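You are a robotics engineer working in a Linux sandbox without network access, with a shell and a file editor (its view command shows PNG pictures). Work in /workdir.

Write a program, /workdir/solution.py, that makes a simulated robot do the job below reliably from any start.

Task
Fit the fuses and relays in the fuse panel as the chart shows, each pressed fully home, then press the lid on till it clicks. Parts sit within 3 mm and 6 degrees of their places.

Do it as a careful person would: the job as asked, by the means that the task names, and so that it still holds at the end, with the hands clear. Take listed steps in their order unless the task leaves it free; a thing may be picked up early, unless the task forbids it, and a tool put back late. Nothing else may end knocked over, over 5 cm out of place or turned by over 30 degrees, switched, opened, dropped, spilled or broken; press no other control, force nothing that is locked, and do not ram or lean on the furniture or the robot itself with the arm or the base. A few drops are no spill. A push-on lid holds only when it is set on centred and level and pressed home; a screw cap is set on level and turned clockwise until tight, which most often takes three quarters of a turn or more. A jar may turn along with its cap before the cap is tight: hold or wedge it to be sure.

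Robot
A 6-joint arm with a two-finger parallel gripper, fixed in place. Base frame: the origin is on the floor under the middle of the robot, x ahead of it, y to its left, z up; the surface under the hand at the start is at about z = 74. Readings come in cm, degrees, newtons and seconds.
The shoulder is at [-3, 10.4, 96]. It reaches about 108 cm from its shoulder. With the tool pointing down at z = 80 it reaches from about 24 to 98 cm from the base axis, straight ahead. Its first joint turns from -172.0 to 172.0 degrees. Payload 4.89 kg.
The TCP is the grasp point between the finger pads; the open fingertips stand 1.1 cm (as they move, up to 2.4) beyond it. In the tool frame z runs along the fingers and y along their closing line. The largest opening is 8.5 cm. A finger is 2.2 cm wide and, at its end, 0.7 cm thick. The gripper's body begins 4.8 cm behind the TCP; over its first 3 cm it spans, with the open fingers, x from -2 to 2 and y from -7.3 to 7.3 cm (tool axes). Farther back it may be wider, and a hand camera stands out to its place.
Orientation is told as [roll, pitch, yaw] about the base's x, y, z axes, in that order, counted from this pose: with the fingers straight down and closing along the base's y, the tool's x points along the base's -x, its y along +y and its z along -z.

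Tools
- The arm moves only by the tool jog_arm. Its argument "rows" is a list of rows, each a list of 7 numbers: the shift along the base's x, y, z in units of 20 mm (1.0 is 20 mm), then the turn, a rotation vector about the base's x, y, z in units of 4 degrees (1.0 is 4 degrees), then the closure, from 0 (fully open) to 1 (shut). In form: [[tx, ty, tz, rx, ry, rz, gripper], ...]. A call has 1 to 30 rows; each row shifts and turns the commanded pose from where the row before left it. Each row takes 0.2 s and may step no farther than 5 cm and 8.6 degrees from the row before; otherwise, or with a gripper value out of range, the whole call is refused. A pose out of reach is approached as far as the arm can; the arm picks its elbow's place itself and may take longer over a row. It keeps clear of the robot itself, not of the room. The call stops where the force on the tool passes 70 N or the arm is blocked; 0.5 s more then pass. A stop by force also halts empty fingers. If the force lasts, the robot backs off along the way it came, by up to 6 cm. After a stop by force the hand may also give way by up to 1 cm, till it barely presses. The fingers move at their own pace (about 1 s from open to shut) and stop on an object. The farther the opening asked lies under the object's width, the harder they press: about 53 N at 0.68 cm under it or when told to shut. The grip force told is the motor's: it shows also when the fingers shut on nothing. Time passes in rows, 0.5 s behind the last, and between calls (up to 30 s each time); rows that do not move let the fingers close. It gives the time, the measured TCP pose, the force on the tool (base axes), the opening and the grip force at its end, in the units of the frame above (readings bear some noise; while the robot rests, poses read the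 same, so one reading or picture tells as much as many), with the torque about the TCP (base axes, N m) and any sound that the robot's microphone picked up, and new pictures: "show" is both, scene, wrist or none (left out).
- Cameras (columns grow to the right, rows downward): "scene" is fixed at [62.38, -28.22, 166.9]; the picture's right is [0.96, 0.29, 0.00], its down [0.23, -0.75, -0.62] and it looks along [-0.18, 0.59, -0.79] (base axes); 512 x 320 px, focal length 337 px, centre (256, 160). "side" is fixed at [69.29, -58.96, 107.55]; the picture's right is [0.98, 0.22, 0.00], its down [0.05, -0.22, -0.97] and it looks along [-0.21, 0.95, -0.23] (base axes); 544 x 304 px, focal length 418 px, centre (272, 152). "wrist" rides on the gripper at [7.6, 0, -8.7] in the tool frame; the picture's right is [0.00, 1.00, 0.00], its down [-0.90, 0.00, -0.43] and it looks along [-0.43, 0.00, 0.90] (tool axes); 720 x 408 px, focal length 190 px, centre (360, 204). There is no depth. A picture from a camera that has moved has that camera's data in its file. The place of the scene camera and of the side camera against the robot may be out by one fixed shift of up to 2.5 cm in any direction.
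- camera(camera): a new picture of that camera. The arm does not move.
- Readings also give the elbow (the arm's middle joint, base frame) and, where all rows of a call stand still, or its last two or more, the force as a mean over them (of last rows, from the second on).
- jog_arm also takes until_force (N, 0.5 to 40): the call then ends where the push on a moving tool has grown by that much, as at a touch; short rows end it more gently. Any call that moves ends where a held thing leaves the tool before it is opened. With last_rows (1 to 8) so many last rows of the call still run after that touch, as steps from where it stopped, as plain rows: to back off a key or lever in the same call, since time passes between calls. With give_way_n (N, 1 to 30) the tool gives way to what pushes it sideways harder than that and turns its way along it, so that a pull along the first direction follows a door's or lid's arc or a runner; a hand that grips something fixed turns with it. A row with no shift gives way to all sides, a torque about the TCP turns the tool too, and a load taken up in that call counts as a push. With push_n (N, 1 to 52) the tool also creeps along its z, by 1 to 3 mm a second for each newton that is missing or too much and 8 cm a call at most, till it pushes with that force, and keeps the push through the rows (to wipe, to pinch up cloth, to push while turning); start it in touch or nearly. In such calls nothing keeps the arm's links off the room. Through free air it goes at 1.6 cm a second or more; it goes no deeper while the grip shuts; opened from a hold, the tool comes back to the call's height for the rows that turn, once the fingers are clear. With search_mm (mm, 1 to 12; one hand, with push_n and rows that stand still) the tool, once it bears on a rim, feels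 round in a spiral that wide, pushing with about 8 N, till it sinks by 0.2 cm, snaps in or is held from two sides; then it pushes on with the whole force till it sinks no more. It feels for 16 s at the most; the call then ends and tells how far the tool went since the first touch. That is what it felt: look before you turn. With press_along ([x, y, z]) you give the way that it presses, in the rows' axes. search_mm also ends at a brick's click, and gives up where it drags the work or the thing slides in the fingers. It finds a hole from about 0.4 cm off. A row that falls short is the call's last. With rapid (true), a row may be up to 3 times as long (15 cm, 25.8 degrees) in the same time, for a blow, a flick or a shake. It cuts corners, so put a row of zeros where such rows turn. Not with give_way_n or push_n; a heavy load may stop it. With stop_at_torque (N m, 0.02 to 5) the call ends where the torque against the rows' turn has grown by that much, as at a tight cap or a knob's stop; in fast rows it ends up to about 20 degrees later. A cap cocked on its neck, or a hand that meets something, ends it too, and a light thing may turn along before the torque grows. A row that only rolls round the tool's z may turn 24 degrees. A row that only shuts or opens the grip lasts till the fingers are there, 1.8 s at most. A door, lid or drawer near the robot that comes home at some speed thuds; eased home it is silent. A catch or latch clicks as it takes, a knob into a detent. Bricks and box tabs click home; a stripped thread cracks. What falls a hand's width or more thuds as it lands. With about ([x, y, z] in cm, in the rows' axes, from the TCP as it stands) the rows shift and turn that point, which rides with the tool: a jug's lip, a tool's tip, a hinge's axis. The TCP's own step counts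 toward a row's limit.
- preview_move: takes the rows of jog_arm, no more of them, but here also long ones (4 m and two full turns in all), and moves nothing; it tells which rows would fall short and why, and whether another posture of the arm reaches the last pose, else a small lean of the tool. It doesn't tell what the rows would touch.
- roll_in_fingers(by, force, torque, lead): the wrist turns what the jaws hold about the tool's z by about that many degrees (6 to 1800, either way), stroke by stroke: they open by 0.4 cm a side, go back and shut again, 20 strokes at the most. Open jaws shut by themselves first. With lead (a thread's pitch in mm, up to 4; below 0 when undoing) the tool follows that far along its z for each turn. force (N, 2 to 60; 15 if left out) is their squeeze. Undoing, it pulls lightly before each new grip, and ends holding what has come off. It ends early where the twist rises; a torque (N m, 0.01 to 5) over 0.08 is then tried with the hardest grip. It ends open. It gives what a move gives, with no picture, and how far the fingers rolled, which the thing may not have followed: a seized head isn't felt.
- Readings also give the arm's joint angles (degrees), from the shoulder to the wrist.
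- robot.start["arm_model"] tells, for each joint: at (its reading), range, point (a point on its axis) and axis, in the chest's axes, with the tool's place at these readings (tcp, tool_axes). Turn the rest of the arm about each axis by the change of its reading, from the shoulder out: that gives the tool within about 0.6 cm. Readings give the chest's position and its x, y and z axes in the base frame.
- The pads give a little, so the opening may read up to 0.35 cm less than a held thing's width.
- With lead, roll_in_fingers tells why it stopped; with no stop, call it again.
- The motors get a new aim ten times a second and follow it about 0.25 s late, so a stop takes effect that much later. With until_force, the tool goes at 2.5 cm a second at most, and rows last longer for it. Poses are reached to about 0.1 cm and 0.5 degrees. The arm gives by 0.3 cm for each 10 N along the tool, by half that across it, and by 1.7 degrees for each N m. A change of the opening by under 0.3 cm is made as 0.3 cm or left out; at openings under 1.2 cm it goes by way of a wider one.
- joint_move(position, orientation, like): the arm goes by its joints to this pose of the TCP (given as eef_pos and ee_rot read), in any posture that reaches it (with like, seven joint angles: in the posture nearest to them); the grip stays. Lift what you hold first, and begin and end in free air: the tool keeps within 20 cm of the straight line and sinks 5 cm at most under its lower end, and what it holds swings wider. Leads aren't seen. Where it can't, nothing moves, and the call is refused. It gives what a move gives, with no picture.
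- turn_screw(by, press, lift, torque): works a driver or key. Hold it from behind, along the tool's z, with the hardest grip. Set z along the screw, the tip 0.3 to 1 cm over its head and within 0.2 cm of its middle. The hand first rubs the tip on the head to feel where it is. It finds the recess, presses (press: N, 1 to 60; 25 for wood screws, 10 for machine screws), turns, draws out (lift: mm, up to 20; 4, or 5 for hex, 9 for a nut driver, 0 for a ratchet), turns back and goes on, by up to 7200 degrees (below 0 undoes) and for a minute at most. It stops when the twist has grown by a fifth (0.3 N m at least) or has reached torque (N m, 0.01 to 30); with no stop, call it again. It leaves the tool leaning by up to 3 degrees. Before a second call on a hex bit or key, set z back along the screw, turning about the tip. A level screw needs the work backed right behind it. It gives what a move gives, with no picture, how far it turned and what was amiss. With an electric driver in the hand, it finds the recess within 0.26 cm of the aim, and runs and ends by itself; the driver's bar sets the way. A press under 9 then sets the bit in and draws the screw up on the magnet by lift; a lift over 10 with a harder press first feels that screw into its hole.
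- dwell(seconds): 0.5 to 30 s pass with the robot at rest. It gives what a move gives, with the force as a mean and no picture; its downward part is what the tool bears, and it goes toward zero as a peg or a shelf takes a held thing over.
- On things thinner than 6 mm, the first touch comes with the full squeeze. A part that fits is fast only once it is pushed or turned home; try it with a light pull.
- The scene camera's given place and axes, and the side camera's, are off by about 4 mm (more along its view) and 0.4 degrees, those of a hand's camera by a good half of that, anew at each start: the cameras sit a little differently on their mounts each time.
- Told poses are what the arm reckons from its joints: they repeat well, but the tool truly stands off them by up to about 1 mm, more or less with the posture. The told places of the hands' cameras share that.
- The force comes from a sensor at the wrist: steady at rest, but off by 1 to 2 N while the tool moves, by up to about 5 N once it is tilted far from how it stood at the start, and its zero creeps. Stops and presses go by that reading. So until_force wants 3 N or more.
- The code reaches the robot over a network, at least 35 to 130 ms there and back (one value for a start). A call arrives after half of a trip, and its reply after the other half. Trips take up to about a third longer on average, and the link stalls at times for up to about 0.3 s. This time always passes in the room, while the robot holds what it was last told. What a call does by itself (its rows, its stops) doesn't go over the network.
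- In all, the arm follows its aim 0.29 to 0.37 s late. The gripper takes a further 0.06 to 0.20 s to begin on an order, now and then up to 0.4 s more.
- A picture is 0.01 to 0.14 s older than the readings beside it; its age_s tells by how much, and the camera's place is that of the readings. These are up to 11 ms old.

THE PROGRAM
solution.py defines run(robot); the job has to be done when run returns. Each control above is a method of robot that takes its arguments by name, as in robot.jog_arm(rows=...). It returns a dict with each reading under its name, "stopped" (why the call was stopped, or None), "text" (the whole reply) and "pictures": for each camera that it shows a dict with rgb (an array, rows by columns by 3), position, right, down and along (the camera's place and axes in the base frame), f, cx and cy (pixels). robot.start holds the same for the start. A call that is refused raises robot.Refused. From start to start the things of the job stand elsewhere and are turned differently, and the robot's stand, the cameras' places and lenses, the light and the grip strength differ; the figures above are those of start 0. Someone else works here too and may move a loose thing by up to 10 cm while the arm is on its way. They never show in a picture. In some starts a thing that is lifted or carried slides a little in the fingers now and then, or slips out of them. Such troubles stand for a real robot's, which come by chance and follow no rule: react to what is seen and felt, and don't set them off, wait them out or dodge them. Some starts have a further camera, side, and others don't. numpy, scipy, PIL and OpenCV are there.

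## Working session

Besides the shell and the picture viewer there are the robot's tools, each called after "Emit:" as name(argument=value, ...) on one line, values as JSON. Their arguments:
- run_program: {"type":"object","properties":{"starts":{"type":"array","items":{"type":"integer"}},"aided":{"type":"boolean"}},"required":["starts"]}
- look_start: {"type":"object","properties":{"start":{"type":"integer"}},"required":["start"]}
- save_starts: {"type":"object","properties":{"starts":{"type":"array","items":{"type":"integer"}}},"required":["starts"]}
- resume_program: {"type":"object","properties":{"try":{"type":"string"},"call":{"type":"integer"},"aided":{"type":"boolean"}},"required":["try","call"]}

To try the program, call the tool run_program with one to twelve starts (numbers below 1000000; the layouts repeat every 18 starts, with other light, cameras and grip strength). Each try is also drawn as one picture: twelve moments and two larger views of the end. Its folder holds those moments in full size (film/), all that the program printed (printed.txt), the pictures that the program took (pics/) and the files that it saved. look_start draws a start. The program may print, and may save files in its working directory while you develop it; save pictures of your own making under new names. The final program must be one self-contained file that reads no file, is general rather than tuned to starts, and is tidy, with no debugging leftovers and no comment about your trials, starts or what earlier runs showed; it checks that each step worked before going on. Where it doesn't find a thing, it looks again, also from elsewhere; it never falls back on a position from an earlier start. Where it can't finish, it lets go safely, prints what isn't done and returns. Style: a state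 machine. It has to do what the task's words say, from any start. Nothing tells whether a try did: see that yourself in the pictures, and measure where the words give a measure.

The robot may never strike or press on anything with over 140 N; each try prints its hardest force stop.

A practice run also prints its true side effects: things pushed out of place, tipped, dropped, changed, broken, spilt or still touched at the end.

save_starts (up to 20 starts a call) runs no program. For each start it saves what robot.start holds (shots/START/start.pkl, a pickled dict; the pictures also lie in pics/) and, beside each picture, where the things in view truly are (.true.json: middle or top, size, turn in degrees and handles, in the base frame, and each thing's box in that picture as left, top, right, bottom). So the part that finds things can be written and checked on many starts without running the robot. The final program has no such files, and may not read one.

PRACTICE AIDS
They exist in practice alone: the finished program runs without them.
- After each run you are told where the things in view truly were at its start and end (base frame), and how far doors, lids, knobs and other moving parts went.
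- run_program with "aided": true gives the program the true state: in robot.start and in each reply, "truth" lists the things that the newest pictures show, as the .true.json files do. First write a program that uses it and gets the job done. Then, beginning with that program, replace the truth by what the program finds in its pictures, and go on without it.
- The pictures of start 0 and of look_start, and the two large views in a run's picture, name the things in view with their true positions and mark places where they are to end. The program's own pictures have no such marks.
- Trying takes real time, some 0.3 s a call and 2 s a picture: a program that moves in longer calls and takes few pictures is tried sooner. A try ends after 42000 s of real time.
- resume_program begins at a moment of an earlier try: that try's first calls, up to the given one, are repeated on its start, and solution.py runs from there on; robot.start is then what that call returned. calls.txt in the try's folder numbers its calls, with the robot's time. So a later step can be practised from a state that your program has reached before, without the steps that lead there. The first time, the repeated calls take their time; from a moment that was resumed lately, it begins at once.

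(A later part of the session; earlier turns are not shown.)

```bash
cd /workdir && cat src/10_head.py src/20_geometry.py src/30_models.py
```

```text
"""Fit the fuses and relays in the fuse panel as the chart shows, then press the lid on.

Everything is found with the hand camera by fitting box models to its pictures. A lying part is
taken with a slanted hand and stood upright (a fuse in the rack, a relay on its pins), taken
again from above, lined up over its socket and pressed home. Lengths are in cm, angles in
degrees, forces in N; a pose is a 4x4 matrix.
"""
import itertools
from collections import Counter
from contextlib import suppress
from dataclasses import dataclass, field, replace

import cv2
import numpy as np
from scipy.spatial.transform import Rotation


# ---------------------------------------------------------------------------------------------
# Geometry
# ---------------------------------------------------------------------------------------------

X, Y, Z = np.eye(3)


def unit(v):
    v = np.asarray(v, float)
    return v / np.maximum(np.linalg.norm(v, axis=-1, keepdims=True), 1e-12)


def cross(a, b):
    return np.array([a[1] * b[2] - a[2] * b[1], a[2] * b[0] - a[0] * b[2], a[0] * b[1] - a[1] * b[0]])


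def pose(axes=None, place=None):
    T = np.eye(4)
    if axes is not None:
        T[:3, :3] = axes
    if place is not None:
        T[:3, 3] = place
    return T


def shift(x=0.0, y=0.0, z=0.0):
    return pose(place=(x, y, z))


def turn(axis, degrees):
    return pose(cv2.Rodrigues(unit(axis) * np.radians(degrees))[0])


def screw(step):
    """The pose for a small step: three shifts, then a rotation vector."""
    return pose(cv2.Rodrigues(np.radians(np.asarray(step[3:], float)))[0], step[:3])


def inverse(T):
    return pose(T[:3, :3].T, -T[:3, :3].T @ T[:3, 3])


def apply(T, points):
    return np.asarray(points, float) @ T[:3, :3].T + T[:3, 3]


def rotation_between(A, B):
    """The rotation vector, in base axes, that turns pose A's axes into B's."""
    return Rotation.from_matrix(B[:3, :3] @ A[:3, :3].T).as_rotvec(degrees=True)


def gap_between(A, B):
    """How far two poses are apart: (distance, angle)."""
    return np.linalg.norm(A[:3, 3] - B[:3, 3]), np.linalg.norm(rotation_between(A, B))


def blend(A, B, share):
    spin = screw(np.r_[0, 0, 0, share * rotation_between(A, B)])
    return pose(spin[:3, :3] @ A[:3, :3], A[:3, 3] + share * (B[:3, 3] - A[:3, 3]))


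def bearing(v):
    return np.degrees(np.arctan2(v[1], v[0]))


def angle_between(a, b):
    return np.degrees(np.arccos(np.clip(unit(a) @ unit(b), -1, 1)))


def align(a, b, about):
    """The least turn about a point that brings direction a onto b."""
    return shift(*about) @ turn(cross(a, b), angle_between(a, b)) @ shift(*-about)


def wrap(degrees):
    return (degrees + 180) % 360 - 180


SIGNS = np.array(list(itertools.product((-1, 1), repeat=3)), float)


class Boxes:
    """A set of oriented boxes, each with a margin that others have to keep from it."""

    def __init__(self, axes=(), middle=(), half=(), margin=0.0):
        self.axes = np.reshape(np.asarray(axes, float), (-1, 3, 3))
        self.middle = np.reshape(np.asarray(middle, float), (-1, 3))
        self.half = np.reshape(np.asarray(half, float), (-1, 3))
        self.margin = np.zeros(len(self.half)) + margin

    @staticmethod
    def of(*spans, margin=0.0):
        """Upright boxes from spans (x0, x1, y0, y1, z0, z1)."""
        spans = np.reshape(np.asarray(spans, float), (-1, 3, 2))
        return Boxes([np.eye(3)] * len(spans), spans.mean(2), np.ptp(spans, axis=2) / 2, margin)

    def __len__(self):
        return len(self.half)

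    def __getitem__(self, which):
        return Boxes(self.axes[which], self.middle[which], self.half[which], self.margin[which])

    def __add__(self, other):
        return Boxes(*(np.concatenate([getattr(self, name), getattr(other, name)])
                       for name in ("axes", "middle", "half", "margin")))

    def at(self, T, margin=0.0):
        return Boxes(T[:3, :3] @ self.axes, apply(T, self.middle), self.half, self.margin + margin)

    def above(self, z):
        """The boxes that reach over this height, the upright ones cut off there."""
        cut = np.where(self.axes[:, 2, 2] > 0.999, np.maximum(z - self.middle[:, 2] + self.half[:, 2], 0), 0)
        step = np.outer(cut / 2, Z)
        return Boxes(self.axes, self.middle + step, self.half - step, self.margin)[self.half[:, 2] > cut / 2]

    def corners(self):
        return self.middle[:, None] + np.einsum("kij,knj->kni", self.axes, SIGNS * self.half[:, None])

    def distance(self, points):
        """The distance from each point to the nearest box."""
        local = np.einsum("nkj,kji->nki", np.reshape(points, (-1, 3))[:, None] - self.middle, self.axes)
        outside = np.linalg.norm(np.maximum(abs(local) - self.half, 0), axis=2)
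        return outside.min(1, initial=np.inf)

    def hide(self, eye, points, reach=1.0):
        """Which of the sight lines from the eye to the points (or reach times as far) hit a box."""
        if not len(self) or not len(points):
            return np.zeros(len(points), bool)
        start = np.einsum("kj,kji->ki", eye - self.middle, self.axes)[:, None]
        ray = (points - eye) @ self.axes
        ray = np.where(abs(ray) < 1e-9, 1e-9, ray)
        half = np.maximum(self.half - 0.04, 0.005)[:, None]
        near, far = (-half - start) / ray, (half - start) / ray
        enter, leave = np.minimum(near, far).max(2), np.maximum(near, far).min(2)
        return ((enter < leave) & (enter < reach) & (leave > 0)).any(0)

    def clearance(self, other, limit=2.0):
        """The least room between these boxes and the others, less their margins (at most limit)."""
        if not len(self) or not len(other):
            return limit
        offset = other.middle[None] - self.middle[:, None]
        margin = self.margin[:, None] + other.margin[None]
        local = np.einsum("abj,bji->abi", offset, other.axes)
        rough = np.linalg.norm(np.maximum(abs(local) - other.half, 0), axis=2)
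        a, b = np.nonzero(rough - np.linalg.norm(self.half, axis=1)[:, None] - margin < limit)
        if not len(a):
            return limit
        mine, theirs = self.axes[a].transpose(0, 2, 1), other.axes[b].transpose(0, 2, 1)
        crossed = np.cross(mine[:, :, None], theirs[:, None]).reshape(-1, 9, 3)
        lines = unit(np.concatenate([mine, theirs, crossed, offset[a, b, None]], 1))
        room = (abs(lines @ offset[a, b, :, None])
                - abs(lines @ self.axes[a]) @ self.half[a, :, None]
                - abs(lines @ other.axes[b]) @ other.half[b, :, None])[..., 0]
        room[np.linalg.norm(lines, axis=2) < 0.5] = -np.inf
        return min(limit, (room.max(1) - margin[a, b]).min())



def lowest(boxes):
    return boxes.corners()[..., 2].min()

# ---------------------------------------------------------------------------------------------
# Models of the things and of the hand
# ---------------------------------------------------------------------------------------------

def block(x, y, half_x, half_y, low, high):
    return x - half_x, x + half_x, y - half_y, y + half_y, low, high


def rim(x, y, half_x, half_y, z):
    """The four edges of a level rectangle."""
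    ring = [(x + i * half_x, y + j * half_y, z) for i, j in ((-1, -1), (1, -1), (1, 1), (-1, 1))]
    return list(zip(ring, ring[1:] + ring[:1]))


def outline(x, y, half_x, half_y, low, high):
    """The twelve edges of a block."""
    bottom, top = rim(x, y, half_x, half_y, low), rim(x, y, half_x, half_y, high)
    return bottom + top + [(a[0], b[0]) for a, b in zip(bottom, top)]


class Shape:
    """A thing's solid boxes, and points along the edges that show in a picture."""

    def __init__(self, solids, edges, spacing):
        self.solid = Boxes.of(*solids)
        self.middle = self.solid.middle[0]
        points, ways = [], []
        for a, b in np.array(edges, float):
            length = np.linalg.norm(b - a) - 0.24
            count = int(np.ceil(length / spacing)) if length > 0.04 else 0
            for k in range(count):
                points.append(a + unit(b - a) * (0.12 + length * (k + 0.5) / count))
                ways.append(unit(b - a))
        self.points, self.ways = np.array(points), np.array(ways)


class PartShape(Shape):
    """A fuse or relay: z runs from the pins to the head, and is 0 where they leave the body."""

    def __init__(self, size, pins, pin_length, folds, dots=()):
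        self.size, self.pin_length = np.array(size), pin_length
        self.alike = [turn(Z, 360 * k / folds) for k in range(folds)]
        bevel = 0.025
        edges = outline(0, 0, size[0] / 2 - bevel, size[1] / 2 - bevel, bevel, size[2] - bevel)
        for x, y, half_x, half_y in pins:
            across = np.array([half_x, 0, 0] if half_x > half_y else [0, half_y, 0])
            root, end = np.array([x, y, 0]), np.array([x, y, -pin_length])
            edges += [(root - across, end - across), (root + across, end + across),
                      (end - across, end + across)]
        for x, y, z in dots:
            edges += 3 * rim(x, y, 0.15, 0.15, z)
        solids = [block(0, 0, size[0] / 2, size[1] / 2, 0, size[2])]
        super().__init__(solids + [block(*pin, -pin_length, 0) for pin in pins], edges, 0.2)
        self.blocks = Boxes.of(*solids, *(block(x, y, max(half_x, 0.15), max(half_y, 0.15), -pin_length, 0)
                                          for x, y, half_x, half_y in pins))

    def mismatch(self, A, B):
        """The angle between two poses of the part, where turns that look alike count as the same."""
        return min(gap_between(A @ way, B)[1] for way in self.alike)


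TEST_DOTS = np.array([(-1.0, 0, 2.16), (1.0, 0, 2.16)])
FUSE = PartShape((2.92, 0.89, 2.16), [(-0.82, 0, 0.4, 0.04), (0.82, 0, 0.4, 0.04)], 1.27, 2, TEST_DOTS)
RELAY = PartShape((2.8, 2.8, 2.6), [(-0.84, 0, 0.04, 0.315), (0.84, 0, 0.04, 0.315),
                                    (0, -0.84, 0.04, 0.315), (0, 0.84, 0.315, 0.04)], 1.15, 4)
COLOURS = {FUSE: ("red", "orange", "yellow", "green", "blue"),
           RELAY: ("black", "brown", "purple", "white")}

# The panel's frame: x to the right and y to the back as seen from its front, z 0 on the table.
SOCKET_TOP, SOCKET_FLOOR, DECK, LID_SEAT, LEDGE = 4.73, 4.35, 2.9, 2.35, 2.05
SOCKETS = ([(FUSE, (i - 2.5) * 3.6, y) for y in (-4.6, -1.0) for i in range(6)]
           + [(RELAY, (i - 1.5) * 5.4, 3.6) for i in range(4)])
SOCKET_HALF = {FUSE: (1.75, 0.8), RELAY: (1.75, 1.75)}
TERMINALS = [block(x, 8.6, 0.7, 1.5, 0.5, 2.0) for x in (-4, 0)]
PANEL = Shape(
    [block(0, 0, 14.5, 7.5, 0, 0.6), block(0, 0, 12.14, 7.16, 0.6, LEDGE),
     block(0, 0, 11.7, 6.72, LEDGE, DECK)]
    + [block(0, y, 10.75, 0.8, DECK, SOCKET_TOP) for y in (-4.6, -1.0)]
    + [block(x, y, 1.75, 1.75, DECK, SOCKET_TOP) for shape, x, y in SOCKETS if shape is RELAY]
    + [block(x, y, 0.75, 0.75, 0.6, 1.4) for x in (-13.2, 13.2) for y in (-6.5, 6.5)] + TERMINALS,
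    [edge for shape, x, y in SOCKETS if shape is RELAY for edge in rim(x, y, 1.75, 1.75, SOCKET_TOP)]
    + rim(0, -4.6, 10.75, 0.8, SOCKET_TOP) + rim(0, -1.0, 10.75, 0.8, SOCKET_TOP)
    + rim(0, 0, 11.7, 6.72, DECK) + rim(0, 0, 12.14, 7.16, LEDGE), 0.35)

RACK_TOP = 1.7
RACK_SLOTS = [(i * 3.8, j * 3.4) for j in (-1.5, -0.5, 0.5, 1.5) for i in (-1, 0, 1)]
FUSE_RACK = Shape(
    [block(0, 0, 5.96, 6.45, 0, RACK_TOP), block(0, 0, 5.98, 8.5, 0, 0.3)]
    + [block(0, y, 0.75, 0.75, 0.3, 1.1) for y in (-7.5, 7.5)],
    [edge for x, y in RACK_SLOTS for edge in rim(x, y, 1.3, 0.125, RACK_TOP)]
    + rim(0, 0, 5.96, 6.45, RACK_TOP), 0.35)
RELAY_RACK = Shape(
    [block(0, 0, 9.78, 2.2, 0, 1.6), block(0, 0, 11.8, 2.22, 0, 0.3)]
    + [block(x, 0, 0.75, 0.75, 0.3, 1.1) for x in (-10.8, 10.8)],
    [edge for i in range(4) for edge in rim((i - 1.5) * 4.8, 0, 1.02, 1.24, 1.6)]
    + rim(0, 0, 9.78, 2.2, 1.6), 0.4)
RACKS_ON_PANEL = {FUSE_RACK: shift(25.0), RELAY_RACK: shift(-28.0, -4.5)}

LID_TOP, RIB_TOP, RIB_SIZE = 5.35, 7.0, (6.3, 1.2)
LID = Shape([block(0, 0, 12.1, 7.1, 0, LID_TOP), block(0, 0, 3.15, 0.5, LID_TOP, RIB_TOP)],
            outline(0, 0, 12.08, 7.09, 0, LID_TOP) + outline(0, 0, 3.13, 0.48, LID_TOP, RIB_TOP), 0.5)

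# The chart's frame: x to the right and y up its face from the middle of its lower edge.
CHART_FACE = shift(z=0.42) @ turn(X, 60)
CHART_CELLS = ([((i - 2.5) * 6.04, y, 2.63, 1.7) for y in (8.57, 14.12) for i in range(6)]
               + [((i - 1.5) * 8.98, 21.19, 3.53, 3.22) for i in range(4)])
CHART = Shape([block(0, 15, 21, 15, -0.5, 0)],
              rim(0, 15.03, 21.03, 15.03, 0) + [e for cell in CHART_CELLS for e in rim(*cell, 0)], 1.0)
CHART_LEG = Boxes.of(block(0, 10.5, 21, 9, 0, 2), block(0, 14, 21, 5.5, 0, 14))

NAMES = {FUSE: "fuse", RELAY: "relay", LID: "lid"}
FULL_GAP = 8.5


def tip_length(gap):
    """How far the fingertips stand beyond the TCP: the linkage swings them forward as they shut."""
    return np.sqrt(5.749 ** 2 - (gap / 2 - 0.57) ** 2) - 3.36


def finger_boxes(gap):
    tip, side = tip_length(gap), gap / 2
    elbow = 5.9 + 1.45 * np.sqrt(gap / FULL_GAP)
    parts = [((-1.1, 1.1, side, side + 0.75, tip - 3.75, tip), 0.0),
             ((-0.7, 0.7, side + 0.75, side + 1.45, tip - 3.9, tip - 0.6), 0.0),
             ((-1.45, 1.45, side + 0.1, side + 3.3, tip - 5.6, tip - 3.75), 0.2),
             ((-2.0, 2.0, side + 0.1, elbow, -9.6, tip - 5.6), 0.4)]
    boxes = Boxes.of(*(span for span, _ in parts), margin=[margin for _, margin in parts])
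    return boxes + boxes.at(turn(Z, 180))


PALM = Boxes.of((-2.0, 2.0, -4.2, 4.2, -10, -4.8), (-3.75, 3.75, -3.75, 3.75, -20, -9.8),
                (-5.7, -3.3, -1.7, 1.7, -12.4, -8.2), margin=0.5)
CAMERA_HOUSING = Boxes.of((-1.3, 1.3, -1.5, 1.5, -2.6, 0.1), (-5.0, -1.3, -0.6, 0.6, -2.4, -1.2),
                          margin=0.6).at(shift(7.6, 0, -8.7) @ turn(Y, -25.4))


def hand_boxes(gap):
    return finger_boxes(gap) + PALM + CAMERA_HOUSING
```

```bash
cd /workdir && cat src/40_vision.py src/45_finding.py
```

```text
# ---------------------------------------------------------------------------------------------
# Fitting models to pictures
# ---------------------------------------------------------------------------------------------

# For each colour: its hue, how far that may stray, and the chroma from which it counts.
HUES = {"red": (1, 9, 0.13), "orange": (31, 13, 0.17), "brown": (21, 8, 0.14), "yellow": (57, 10, 0.13),
        "green": (130, 20, 0.11), "blue": (222, 10, 0.2), "purple": (268, 16, 0.12)}


class Lens:
    """What is known of the hand camera: its told place on the tool, its true offset from that, its colour cast."""

    def __init__(self, start):
        model = start["arm_model"]
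        tool = pose(np.transpose(model["tool_axes"]), start["eef_pos"])
        self.mount = inverse(tool) @ self.told_pose(start["pictures"]["wrist"])
        self.offset, self.gains = np.eye(4), np.ones(3)

    def balanced(self, rgb):
        """These colours without the cast; a channel that is near its top value has lost it already."""
        return np.float32(rgb * (1 + (self.gains - 1) * ramp(rgb, 255, 210)))

    @staticmethod
    def told_pose(picture):
        axes = np.transpose([picture[name] for name in ("right", "down", "along")])
        return pose(Rotation.from_matrix(axes).as_matrix(), picture["position"])


class View:
    """A picture from the hand camera."""

    def __init__(self, lens, picture, gap):
        self.lens, self.gap = lens, gap
        self.rgb = np.asarray(picture["rgb"], np.float32)
        self.f, self.centre = picture["f"], np.array([picture["cx"], picture["cy"]])
        self.size = np.array(self.rgb.shape[1::-1])
        self.told = lens.told_pose(picture)
        self.tool = self.told @ inverse(lens.mount)
        self.hand = (finger_boxes(gap) + PALM[:1]).at(self.tool)
        self.maps, self.weight = {}, np.float32(1)

    @property
    def camera(self):
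        return self.told @ self.lens.offset

    @property
    def eye(self):
        return self.camera[:3, 3]

    def project(self, points):
        local = apply(inverse(self.camera), points)
        return local[..., :2] / np.maximum(local[..., 2:], 0.05) * self.f + self.centre

    def onto_level(self, pixels, z):
        """Where the sight lines through these pixels meet the level plane at z."""
        flat = (np.asarray(pixels, float) - self.centre) / self.f
        rays = np.concatenate([flat, np.ones_like(flat[..., :1])], -1) @ self.camera[:3, :3].T
        return self.eye + rays * (z - self.eye[2]) / np.minimum(rays[..., 2:], -1e-3)

    def shows(self, points, screens=Boxes(), border=4):
        """Which of the points are in the picture and not behind the hand or the screens."""
        points = np.reshape(points, (-1, 3))
        pixels = self.project(points)
        seen = ((pixels > border) & (pixels < self.size - border)).all(1)
        seen[seen] = ~(screens + self.hand).hide(self.eye, points[seen])
        return seen

    def sample(self, image, pixels):
        """The image's values at an array (rows by columns by 2) of pixel places."""
        pixels = np.asarray(pixels - 0.5, np.float32)
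        return cv2.remap(image, pixels[..., 0], pixels[..., 1], cv2.INTER_CUBIC,
                         borderMode=cv2.BORDER_REPLICATE)

    def colour_at(self, points, screens=Boxes()):
        """The middling colour at these points (None if most of them are hidden)."""
        shown = self.shows(points, screens, 2)
        if shown.mean() > 0.5:
            return self.lens.balanced(np.median(self.sample(self.rgb, self.project(points[shown])[None])[0], 0))

    def cover(self, boxes, grow=0):
        """A mask of the pixels that the boxes take up."""
        mask = np.zeros(self.rgb.shape[:2], np.uint8)
        first, second = np.triu_indices(8, 1)
        for corners in apply(inverse(self.camera), boxes.corners()):
            a, b = corners[first], corners[second]
            cut = (a[:, 2] > 1) != (b[:, 2] > 1)
            crossings = a[cut] + (b[cut] - a[cut]) * (1 - a[cut, 2:]) / (b[cut, 2:] - a[cut, 2:])
            front = np.vstack([corners[corners[:, 2] > 1], crossings])
            if len(front):
                pixels = front[:, :2] / front[:, 2:] * self.f + self.centre - 0.5
                cv2.fillConvexPoly(mask, cv2.convexHull(np.round(pixels).astype(np.int32)), 1)
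        return cv2.dilate(mask, np.ones((2 * grow + 1,) * 2, np.uint8)) > 0

    def compare_with(self, earlier, table):
        """From now on give less weight to the pixels that are as in an earlier picture from the same place."""
        pixels = np.stack(np.meshgrid(*map(np.arange, self.size)), -1) + 0.5
        then = earlier.sample(earlier.rgb, earlier.project(self.onto_level(pixels, table)))
        then, now = (np.log(cv2.GaussianBlur(abs(rgb), (0, 0), 0.8) + 30) for rgb in (then, self.rgb))
        then += np.median(now - then)
        change = np.maximum(now - cv2.dilate(then, None), cv2.erode(then, None) - now).max(2)
        change = cv2.morphologyEx(change, cv2.MORPH_CLOSE, np.ones((5, 5), np.uint8))
        self.weight = np.float32(0.45 + 0.55 * ramp(change, 0.08, 0.25))

    def likeness(self, name):
        """A map from 0 to 1 of how well each pixel fits this colour."""
        if name not in self.maps:
            rgb = self.lens.balanced(cv2.GaussianBlur(self.rgb, (0, 0), 0.6))
            self.maps[name] = colour_likeness(rgb, name) * self.weight
        return self.maps[name]

    def evidence(self, name, points, screens):
        """The likeness of a colour at an array of points, and whether each point shows."""
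        pixels = self.project(points).astype(np.float32) - 0.5
        free = np.float32(~self.cover(self.hand + screens, 1))
        return [cv2.remap(image, pixels[..., 0], pixels[..., 1], cv2.INTER_LINEAR)
                for image in (self.likeness(name), free)]


def ramp(value, zero, one):
    return np.clip((value - zero) / (one - zero), 0, 1)


def standing_out(channel):
    """Each pixel's value over the middling value round it."""
    small = cv2.resize(np.uint8(channel * 255), None, fx=0.25, fy=0.25, interpolation=cv2.INTER_AREA)
    return channel / (cv2.resize(cv2.medianBlur(small, 31), channel.shape[::-1]) / np.float32(255) + 0.02)


def colour_likeness(rgb, name):
    """How well each pixel fits a colour. A black face that catches the light is as bright as the table, but greyer."""
    if name == "edge":
        slope = np.linalg.norm(np.dstack(np.gradient(cv2.GaussianBlur(rgb, (0, 0), 1.0), axis=(0, 1))), axis=2)
        return np.exp(-cv2.distanceTransform(np.uint8(slope < 6), cv2.DIST_L2, 3) / 5)
    hue, saturation, value = cv2.split(cv2.cvtColor(np.float32(rgb / 255), cv2.COLOR_RGB2HSV))
    chroma = saturation * value
    if name in HUES:
        middle, width, least = HUES[name]
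        strong = np.maximum(ramp(chroma, least, least + 0.08), ramp(saturation, 0.4, 0.55) * ramp(value, 0.08, 0.15))
        return strong * ramp(abs(wrap(hue - middle)), width + 5, width)
    if name == "white":
        return np.maximum(ramp(standing_out(value), 1.1, 1.35), ramp(value, 0.85, 0.95)) * ramp(saturation, 0.2, 0.12)
    if name == "black":
        brightness = standing_out(value)
        shaded = np.maximum(ramp(brightness, 0.5, 0.35), 0.5 * ramp(brightness, 0.9, 0.65)) * ramp(chroma, 0.1, 0.06)
        shining = ramp(standing_out(saturation), 0.55, 0.3) * ramp(brightness, 1.35, 1.15)
        black = np.float32(np.maximum(shaded, shining))
        return np.maximum(black, 0.8 * cv2.morphologyEx(black, cv2.MORPH_CLOSE, np.ones((11, 11), np.uint8)))
    return {"light": ramp(value, 0.25, 0.8),
            "vivid": ramp(saturation, 0.2, 0.45) * ramp(value, 0.1, 0.2),
            "dark": ramp(value, 0.55, 0.25) * ramp(chroma, 0.15, 0.08),
            "paper": ramp(value, 0.5, 0.75) * ramp(saturation, 0.3, 0.15)}[name]


class EdgeSamples:
    """The contrast across each visible edge point of a model, up to reach pixels either way."""
    STEP = 0.5

    def __init__(self, shape, T, view, screens, reach):
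        points = apply(T, shape.points)
        seen = view.shows(points, screens + shape.solid.at(T))
        self.view, self.index, self.points = view, np.nonzero(seen)[0], points[seen]
        axes = view.camera[:3, :3]
        local = (self.points - view.eye) @ axes
        plane = np.cross(local, shape.ways[seen] @ T[:3, :3].T @ axes)
        size = np.maximum(np.linalg.norm(plane[:, :2], axis=1, keepdims=True), 1e-6)
        across = plane[:, :2] / size
        self.pull = (plane / size * view.f / local[:, 2:]) @ axes.T
        self.weight = np.linalg.norm(plane, axis=1) / np.linalg.norm(local, axis=1)
        self.offsets = np.arange(-reach, reach + 1e-6, self.STEP)
        self.contrast = np.zeros((0, len(self.offsets)))
        if seen.any():
            steps = np.arange(-reach - self.STEP, reach + self.STEP + 1e-6, self.STEP)
            line = view.project(self.points)[:, None] + steps[:, None] * across[:, None]
            along = (across[:, ::-1] * (-1, 1))[:, None]
            profile = sum(view.sample(view.rgb, line + k * along) for k in (-1, 0, 1)) / 3
            self.contrast = np.linalg.norm(profile[:, 2:] - profile[:, :-2], axis=2)

    def slopes(self, frame):
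        """How the edge points move across their edges for a small screw step in this frame."""
        moment = np.cross(self.points - frame[:3, 3], self.pull) * np.pi / 180
        return np.hstack([self.pull @ frame[:3, :3], moment @ frame[:3, :3]])

    def ridges(self):
        """The contrast on a scale up to 1, in which a strong edge is no broader than a weak one."""
        if not len(self.contrast):
            return self.contrast
        top = cv2.dilate(self.contrast, np.ones((1, 7), np.uint8)) + 1e-6
        return (self.contrast / top) ** 3 * ramp(top, 5, 25)

    def nearest(self):
        """For each point the offset of the likeliest edge, and how clear that edge is (0 to 1)."""
        c = self.contrast
        peak = (c[:, 1:-1] >= c[:, :-2]) & (c[:, 1:-1] > c[:, 2:])
        merit = peak * c[:, 1:-1] * np.exp(-(self.offsets[1:-1] / self.offsets[-1]) ** 2 * 1.5)
        rows, best = np.arange(len(c)), merit.argmax(1) + 1
        before, top, after = c[rows, best - 1], c[rows, best], c[rows, best + 1]
        fine = 0.5 * (before - after) / np.minimum(before - 2 * top + after, -1e-6)
        found = merit.max(1, initial=0) > 0
        return self.offsets[best] + self.STEP * np.clip(fine, -1, 1), found * ramp(top, 5, 25)


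@dataclass
class Fit:
    """A model's pose as fitted, and the share of each visible edge point that the pictures bear out."""
    pose: np.ndarray
    ways: np.ndarray
    borne: np.ndarray
    weight: np.ndarray

    def support(self, which=True):
        weight = self.weight * which
        return float(weight @ self.borne / (weight.sum() + 3))

    def firmness(self):
        """The support of the lengthwise or of the crosswise edges, whichever is less."""
        across = abs(self.ways[:, 1]) > 0.9
        return min(self.support(across), self.support(~across))


def fit_edges(shape, guess, views, spread, screens=Boxes(), axes=None, reaches=(6, 3)):
    """Move a model from a guessed pose onto the edges in the views.

    spread holds the guess's uncertainty along and about the given axes (the base's if left out).
    For each of the reaches, poses are drawn and the best are kept; least squares then finish.
    """
    spread = np.array(spread, float)
    frame = pose(axes, apply(guess, shape.middle))
    relative = inverse(frame) @ guess
    step = np.zeros(6)
    dice = np.random.default_rng(0)

    def look(reach):
        T = frame @ screw(step) @ relative
        samples = [EdgeSamples(shape, T, view, screens, reach) for view in views]
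        here = frame @ shift(*step[:3])
        return (T, samples, np.vstack([s.slopes(here) for s in samples]),
                np.concatenate([s.weight for s in samples]))

    for reach in reaches:
        _, samples, slopes, weight = look(reach)
        if len(weight) < 10:
            break
        table = np.pad(np.vstack([s.ridges() for s in samples]), ((0, 0), (1, 1))) * weight[:, None]
        stiffness = slopes.T @ slopes / len(slopes) / (0.35 * reach) ** 2 + np.diag(spread ** -2)
        scatter, best = np.linalg.cholesky(np.linalg.inv(stiffness)), np.zeros(6)
        for scale in (1.0, 0.6, 0.35, 0.2):
            tries = best + np.vstack([np.zeros(6), scale * dice.standard_normal((200, 6)) @ scatter.T])
            column = np.clip((tries @ slopes.T + reach) / EdgeSamples.STEP + 1.5, 0, table.shape[1] - 1)
            merit = table[np.arange(len(table)), column.astype(int)].sum(1) / weight.sum()
            best = tries[np.argmax(merit - 0.01 * (((step + tries) / spread) ** 2).sum(1))]
        step += best
    for reach in (2.5, 2.0, 2.0):
        _, samples, slopes, weight = look(reach)
        offset, clear = np.hstack([s.nearest() for s in samples])
        step += robust_step(slopes, offset, weight * clear, step, spread)
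    T, samples, _, weight = look(2.0)
    offset, clear = np.hstack([s.nearest() for s in samples])
    return Fit(T, shape.ways[np.concatenate([s.index for s in samples])], clear * np.exp(-offset ** 2), weight)


def robust_step(slopes, offset, weight, so_far, spread, widths=(1.2, 0.7, 0.5)):
    """The step that best explains the edge offsets, given the way gone so far and its spread."""
    step = np.zeros(len(spread))
    for width in widths:
        trust = weight / (1 + ((offset - slopes @ step) / width) ** 2)
        step = np.linalg.solve(slopes.T @ (slopes * trust[:, None]) + np.diag(spread ** -2),
                               slopes.T @ (offset * trust) - so_far / spread ** 2)
    return step


def probe_scores(view, image, points, places):
    """The mean of an image under a set of points, for each place that the set is moved to."""
    camera = view.camera
    local = ((points @ camera[:3, :3]).astype(np.float32)[None]
             + ((places - view.eye) @ camera[:3, :3]).astype(np.float32)[:, None])
    scale = view.f / np.maximum(local[..., 2], 0.05)
    column = np.clip(local[..., 0] * scale + (view.centre[0] + 1), 0, view.size[0] + 1).astype(np.int32)
    row = np.clip(local[..., 1] * scale + (view.centre[1] + 1), 0, view.size[1] + 1).astype(np.int32)
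    return image[row, column].mean(1)


def coarse_search(views, probes, turns, places, keep=4, apart=3.0, screens=Boxes()):
    """The likeliest poses of a thing, from where its colours should and should not show.

    probes holds (colour, points in the thing's frame, weight); every turn is tried at every place.
    """
    scores = np.zeros((len(turns), len(places)))
    for view in views:
        hidden = view.cover(view.hand + screens)
        for colour, points, weight in probes:
            neutral = 0.3 if weight > 0 else 0.7
            image = np.pad(np.where(hidden, neutral, view.likeness(colour)), 1, constant_values=neutral)
            for k, T in enumerate(turns):
                scores[k] += weight * probe_scores(view, image, apply(T, points), places)
    found = []
    for flat in np.argsort(-scores, axis=None)[:2000]:
        k, n = np.unravel_index(flat, scores.shape)
        T = shift(*places[n]) @ turns[k]
        if all(d > apart or a > 25 for d, a in (gap_between(T, other) for other in found)):
            found.append(T)
            if len(found) == keep:
                break
    return found


def grid(middle, reach, step):
    """Places on a level disc."""
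    line = np.arange(-np.floor(reach / step), reach / step + 1e-6) * step
    return np.array([(x, y, 0) for x in line for y in line if np.hypot(x, y) <= reach + 1e-6]) + middle


def level_points(xs, ys, z):
    return np.array([(x, y, z) for x in xs for y in ys], float)


# ---------------------------------------------------------------------------------------------
# Finding the panel, the chart and the lid
# ---------------------------------------------------------------------------------------------

PANEL_PROBES = [
    ("light", np.array([(x, y, SOCKET_TOP) for _, x, y in SOCKETS]), 1.0),
    ("light", np.vstack([level_points((21, 25, 29), (-4, 0, 4), RACK_TOP),
                         level_points((-32.8, -28, -23.2), (-4.5,), 1.6)]), 0.5),
    ("light", np.vstack([level_points((-9, -5.4, -1.8, 1.8, 5.4, 9), (-2.8, 0.8, -6.6), 3.4),
                         level_points((-5.4, 0, 5.4), (3.6,), 3.4)]), -0.8),
    ("light", np.vstack([level_points((-11.2, 11.2), (-6, -3, 0, 3, 6), DECK),
                         level_points((-8, -4, 0, 4, 8), (-6.3, 6.3), DECK)]), -1.0),
    ("light", level_points((-13.4, 13.4), (-6, -3, 0, 3, 6), 0.6), 0.5)]
CHART_PROBES = [
    ("vivid", apply(CHART_FACE, [(x + k * 2.0, y, 0) for x, y, _, _ in CHART_CELLS[:12] for k in (-1, 1)]), 1.0),
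    ("paper", apply(CHART_FACE, np.vstack([level_points((-19.5, 19.5), (1.5, 8.5, 14, 21, 28), 0),
                                           level_points((-15, -9, 9, 15), (4.5, 11.3, 17), 0)])), 1.0)]
LID_PROBES = [
    ("dark", np.vstack([level_points((-11.2, -5.5, 0, 5.5, 11.2), (-6.2, 6.2), z) for z in (0.6, 4.7)]
                       + [level_points((-11.2, 11.2), (0,), z) for z in (0.6, 4.7)]), 1.0),
    ("dark", np.vstack([level_points((-10, -3, 3, 10), (-8.6, 8.6), z) for z in (0, LID_TOP)]
                       + [level_points((-13.6, 13.6), (-5, 0, 5), z) for z in (0, LID_TOP)]), -1.0),
    ("edge", np.vstack([level_points((-11, -5.5, 0, 5.5, 11), (-7.1, 7.1), LID_TOP),
                        level_points((-12.1, 12.1), (-6, -2, 2, 6), LID_TOP),
                        level_points((-2.5, 2.5), (0,), RIB_TOP)]), 1.5),
    ("edge", level_points((-9.5, 9.5), (-4, -1, 1, 4), LID_TOP), -1.0)]


def yaws(first, last, step):
    return [turn(Z, yaw) for yaw in np.arange(first, last, step)]


def best_fit(shape, guesses, views, spread, screens=Boxes()):
    return max((fit_edges(shape, T, views, spread, screens, reaches=(10, 5, 3)) for T in guesses), key=Fit.firmness)


def slid(T, reach, step=0.9):
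    """The pose moved to and fro along its length, where long or repeated edges leave a fit in doubt."""
    return [T @ shift(x) for x in np.arange(-round(reach / step), reach / step + 0.5) * step]


def find_panel(views, middle):
    spread = (1.0, 1.0, 0.6, 0.05, 0.05, 4)
    guesses = coarse_search(views, PANEL_PROBES, yaws(0, 360, 6), grid(middle, 42, 1.2), keep=6, apart=2.0)
    return best_fit(PANEL, [T for guess in guesses for T in slid(guess, 2.7)], views, spread)


def find_chart(views, panel, hint=None):
    heading = bearing(panel[:3, 0])
    guesses = coarse_search(views, CHART_PROBES, yaws(heading - 60, heading + 61, 4),
                            grid(apply(panel, (0, 25, 0)), 28, 1.0), keep=4, apart=2.0)
    guesses = [T @ CHART_FACE for T in guesses] + ([] if hint is None else [hint])
    return best_fit(CHART, [T for guess in guesses for T in slid(guess, 6, 2)], views, (1.0, 1.0, 0.2, 0.3, 0.3, 3))


def find_lid(views, middle, reach, screens, hint=None):
    guesses = coarse_search(views, LID_PROBES, yaws(0, 180, 6), grid(middle, reach, 1.2), keep=5, screens=screens)
    guesses = [T for guess in guesses for T in slid(guess, 1.8)] + ([] if hint is None else slid(hint, 3.6))
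    return best_fit(LID, guesses, views, (1.2, 1.2, 0.15, 0.05, 0.05, 5), screens)


def lid_facing(T, views):
    """The lid's pose turned so that its lettering is on the half toward -y."""
    ink = np.zeros(2)
    for view, (half, side) in itertools.product(views, enumerate((-1, 1))):
        face = apply(T, np.stack(np.meshgrid(np.arange(-9, 9, 0.2), side * np.arange(1.5, 6, 0.2), [LID_TOP]), -1))[:, :, 0]
        grey = view.sample(view.rgb, view.project(face)).mean(2)
        shown = view.shows(face).reshape(grey.shape)
        ink[half] += (abs(grey - cv2.blur(grey, (7, 7))) * shown).sum() / (shown.sum() + 100)
    return T @ turn(Z, 180 * ink.argmax())


def calibrate(lens, views, panel):
    """Fit the panel's pose and the camera's true place on the hand together; gives the pose.

    In each round the panel is first fitted to every view alone, which tells which edge is which.
    """
    things = {PANEL: np.eye(4), **RACKS_ON_PANEL}
    spread = np.array([2, 2, 1, 0.02, 0.02, 2, 0.3, 0.3, 0.5, 0.3, 0.3, 0.3])
    lens.offset, gone = np.eye(4), np.zeros(12)
    for scatter in (0.9, 0.4):
        steps = scatter * np.vstack([np.zeros(3), np.eye(3), -np.eye(3), 2 * X, -2 * X, 0.7 * SIGNS])
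        guesses = [panel @ shift(*step) for step in steps]
        alone = [best_fit(PANEL, guesses, [view], (0.8, 0.8, 0.6, 0.3, 0.3, 1.5)) for view in views]
        for sweep in range(5):
            rows = []
            for (view, own), (shape, relative) in itertools.product(zip(views, alone), things.items()):
                if sweep > 0 or shape is PANEL:
                    T = panel if sweep else own.pose
                    edges = EdgeSamples(shape, T @ relative, view, PANEL.solid.at(T), 2.5)
                    offset, clear = edges.nearest()
                    offset += ((edges.points - apply(panel @ relative, shape.points[edges.index])) * edges.pull).sum(1)
                    weight = 0.1 * clear * edges.weight * (1 if sweep else ramp(own.firmness(), 0.3, 0.7))
                    rows.append(np.c_[edges.slopes(panel), -edges.slopes(view.camera), offset, weight])
            rows = np.vstack(rows)
            step = robust_step(rows[:, :12], rows[:, 12], rows[:, 13], gone, spread, (20, 5, 1.2, 0.7, 0.5))
            panel, lens.offset, gone = panel @ screw(step[:6]), lens.offset @ screw(step[6:]), gone + step
    return panel


def balance_white(lens, views, panel):
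    """Measure the colour cast on the panel's grey deck."""
    lens.gains = np.ones(3)
    strips = [apply(panel, level_points(np.arange(-10, 11), (y,), DECK)) for y in (1.0, 6.0)]
    greys = [view.colour_at(strip, PANEL.solid.at(panel)[3:]) for view in views for strip in strips]
    greys = [grey / grey.mean() for grey in greys if grey is not None]
    if greys:
        lens.gains = 1 / np.median(greys, 0)


def read_chart(view, chart):
    """The colour that the chart shows for each socket (None where it is hidden or unclear)."""
    paper, wanted = view.colour_at(apply(chart, level_points(np.arange(-15, 16, 6), (11.3, 17), 0))), []
    for (shape, _, _), (x, y, half_x, half_y) in zip(SOCKETS, CHART_CELLS):
        edge_x, edge_y = half_x - 0.5, half_y - 0.45
        edges = level_points((x - edge_x, x + edge_x), np.linspace(y - edge_y, y + edge_y, 7), 0)
        rgb = view.colour_at(apply(chart, edges))
        if rgb is None or paper is None:
            wanted.append(None)
        elif shape is RELAY and np.ptp(rgb / paper) < 0.2:
            wanted.append("black" if (rgb / paper).mean() < 0.65 else "white")
        else:
            likes = {name: colour_likeness(rgb[None, None], name)[0, 0] for name in COLOURS[shape] if name in HUES}
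            wanted.append(max(likes, key=likes.get) if max(likes.values()) > 0.5 else None)
    return wanted
```

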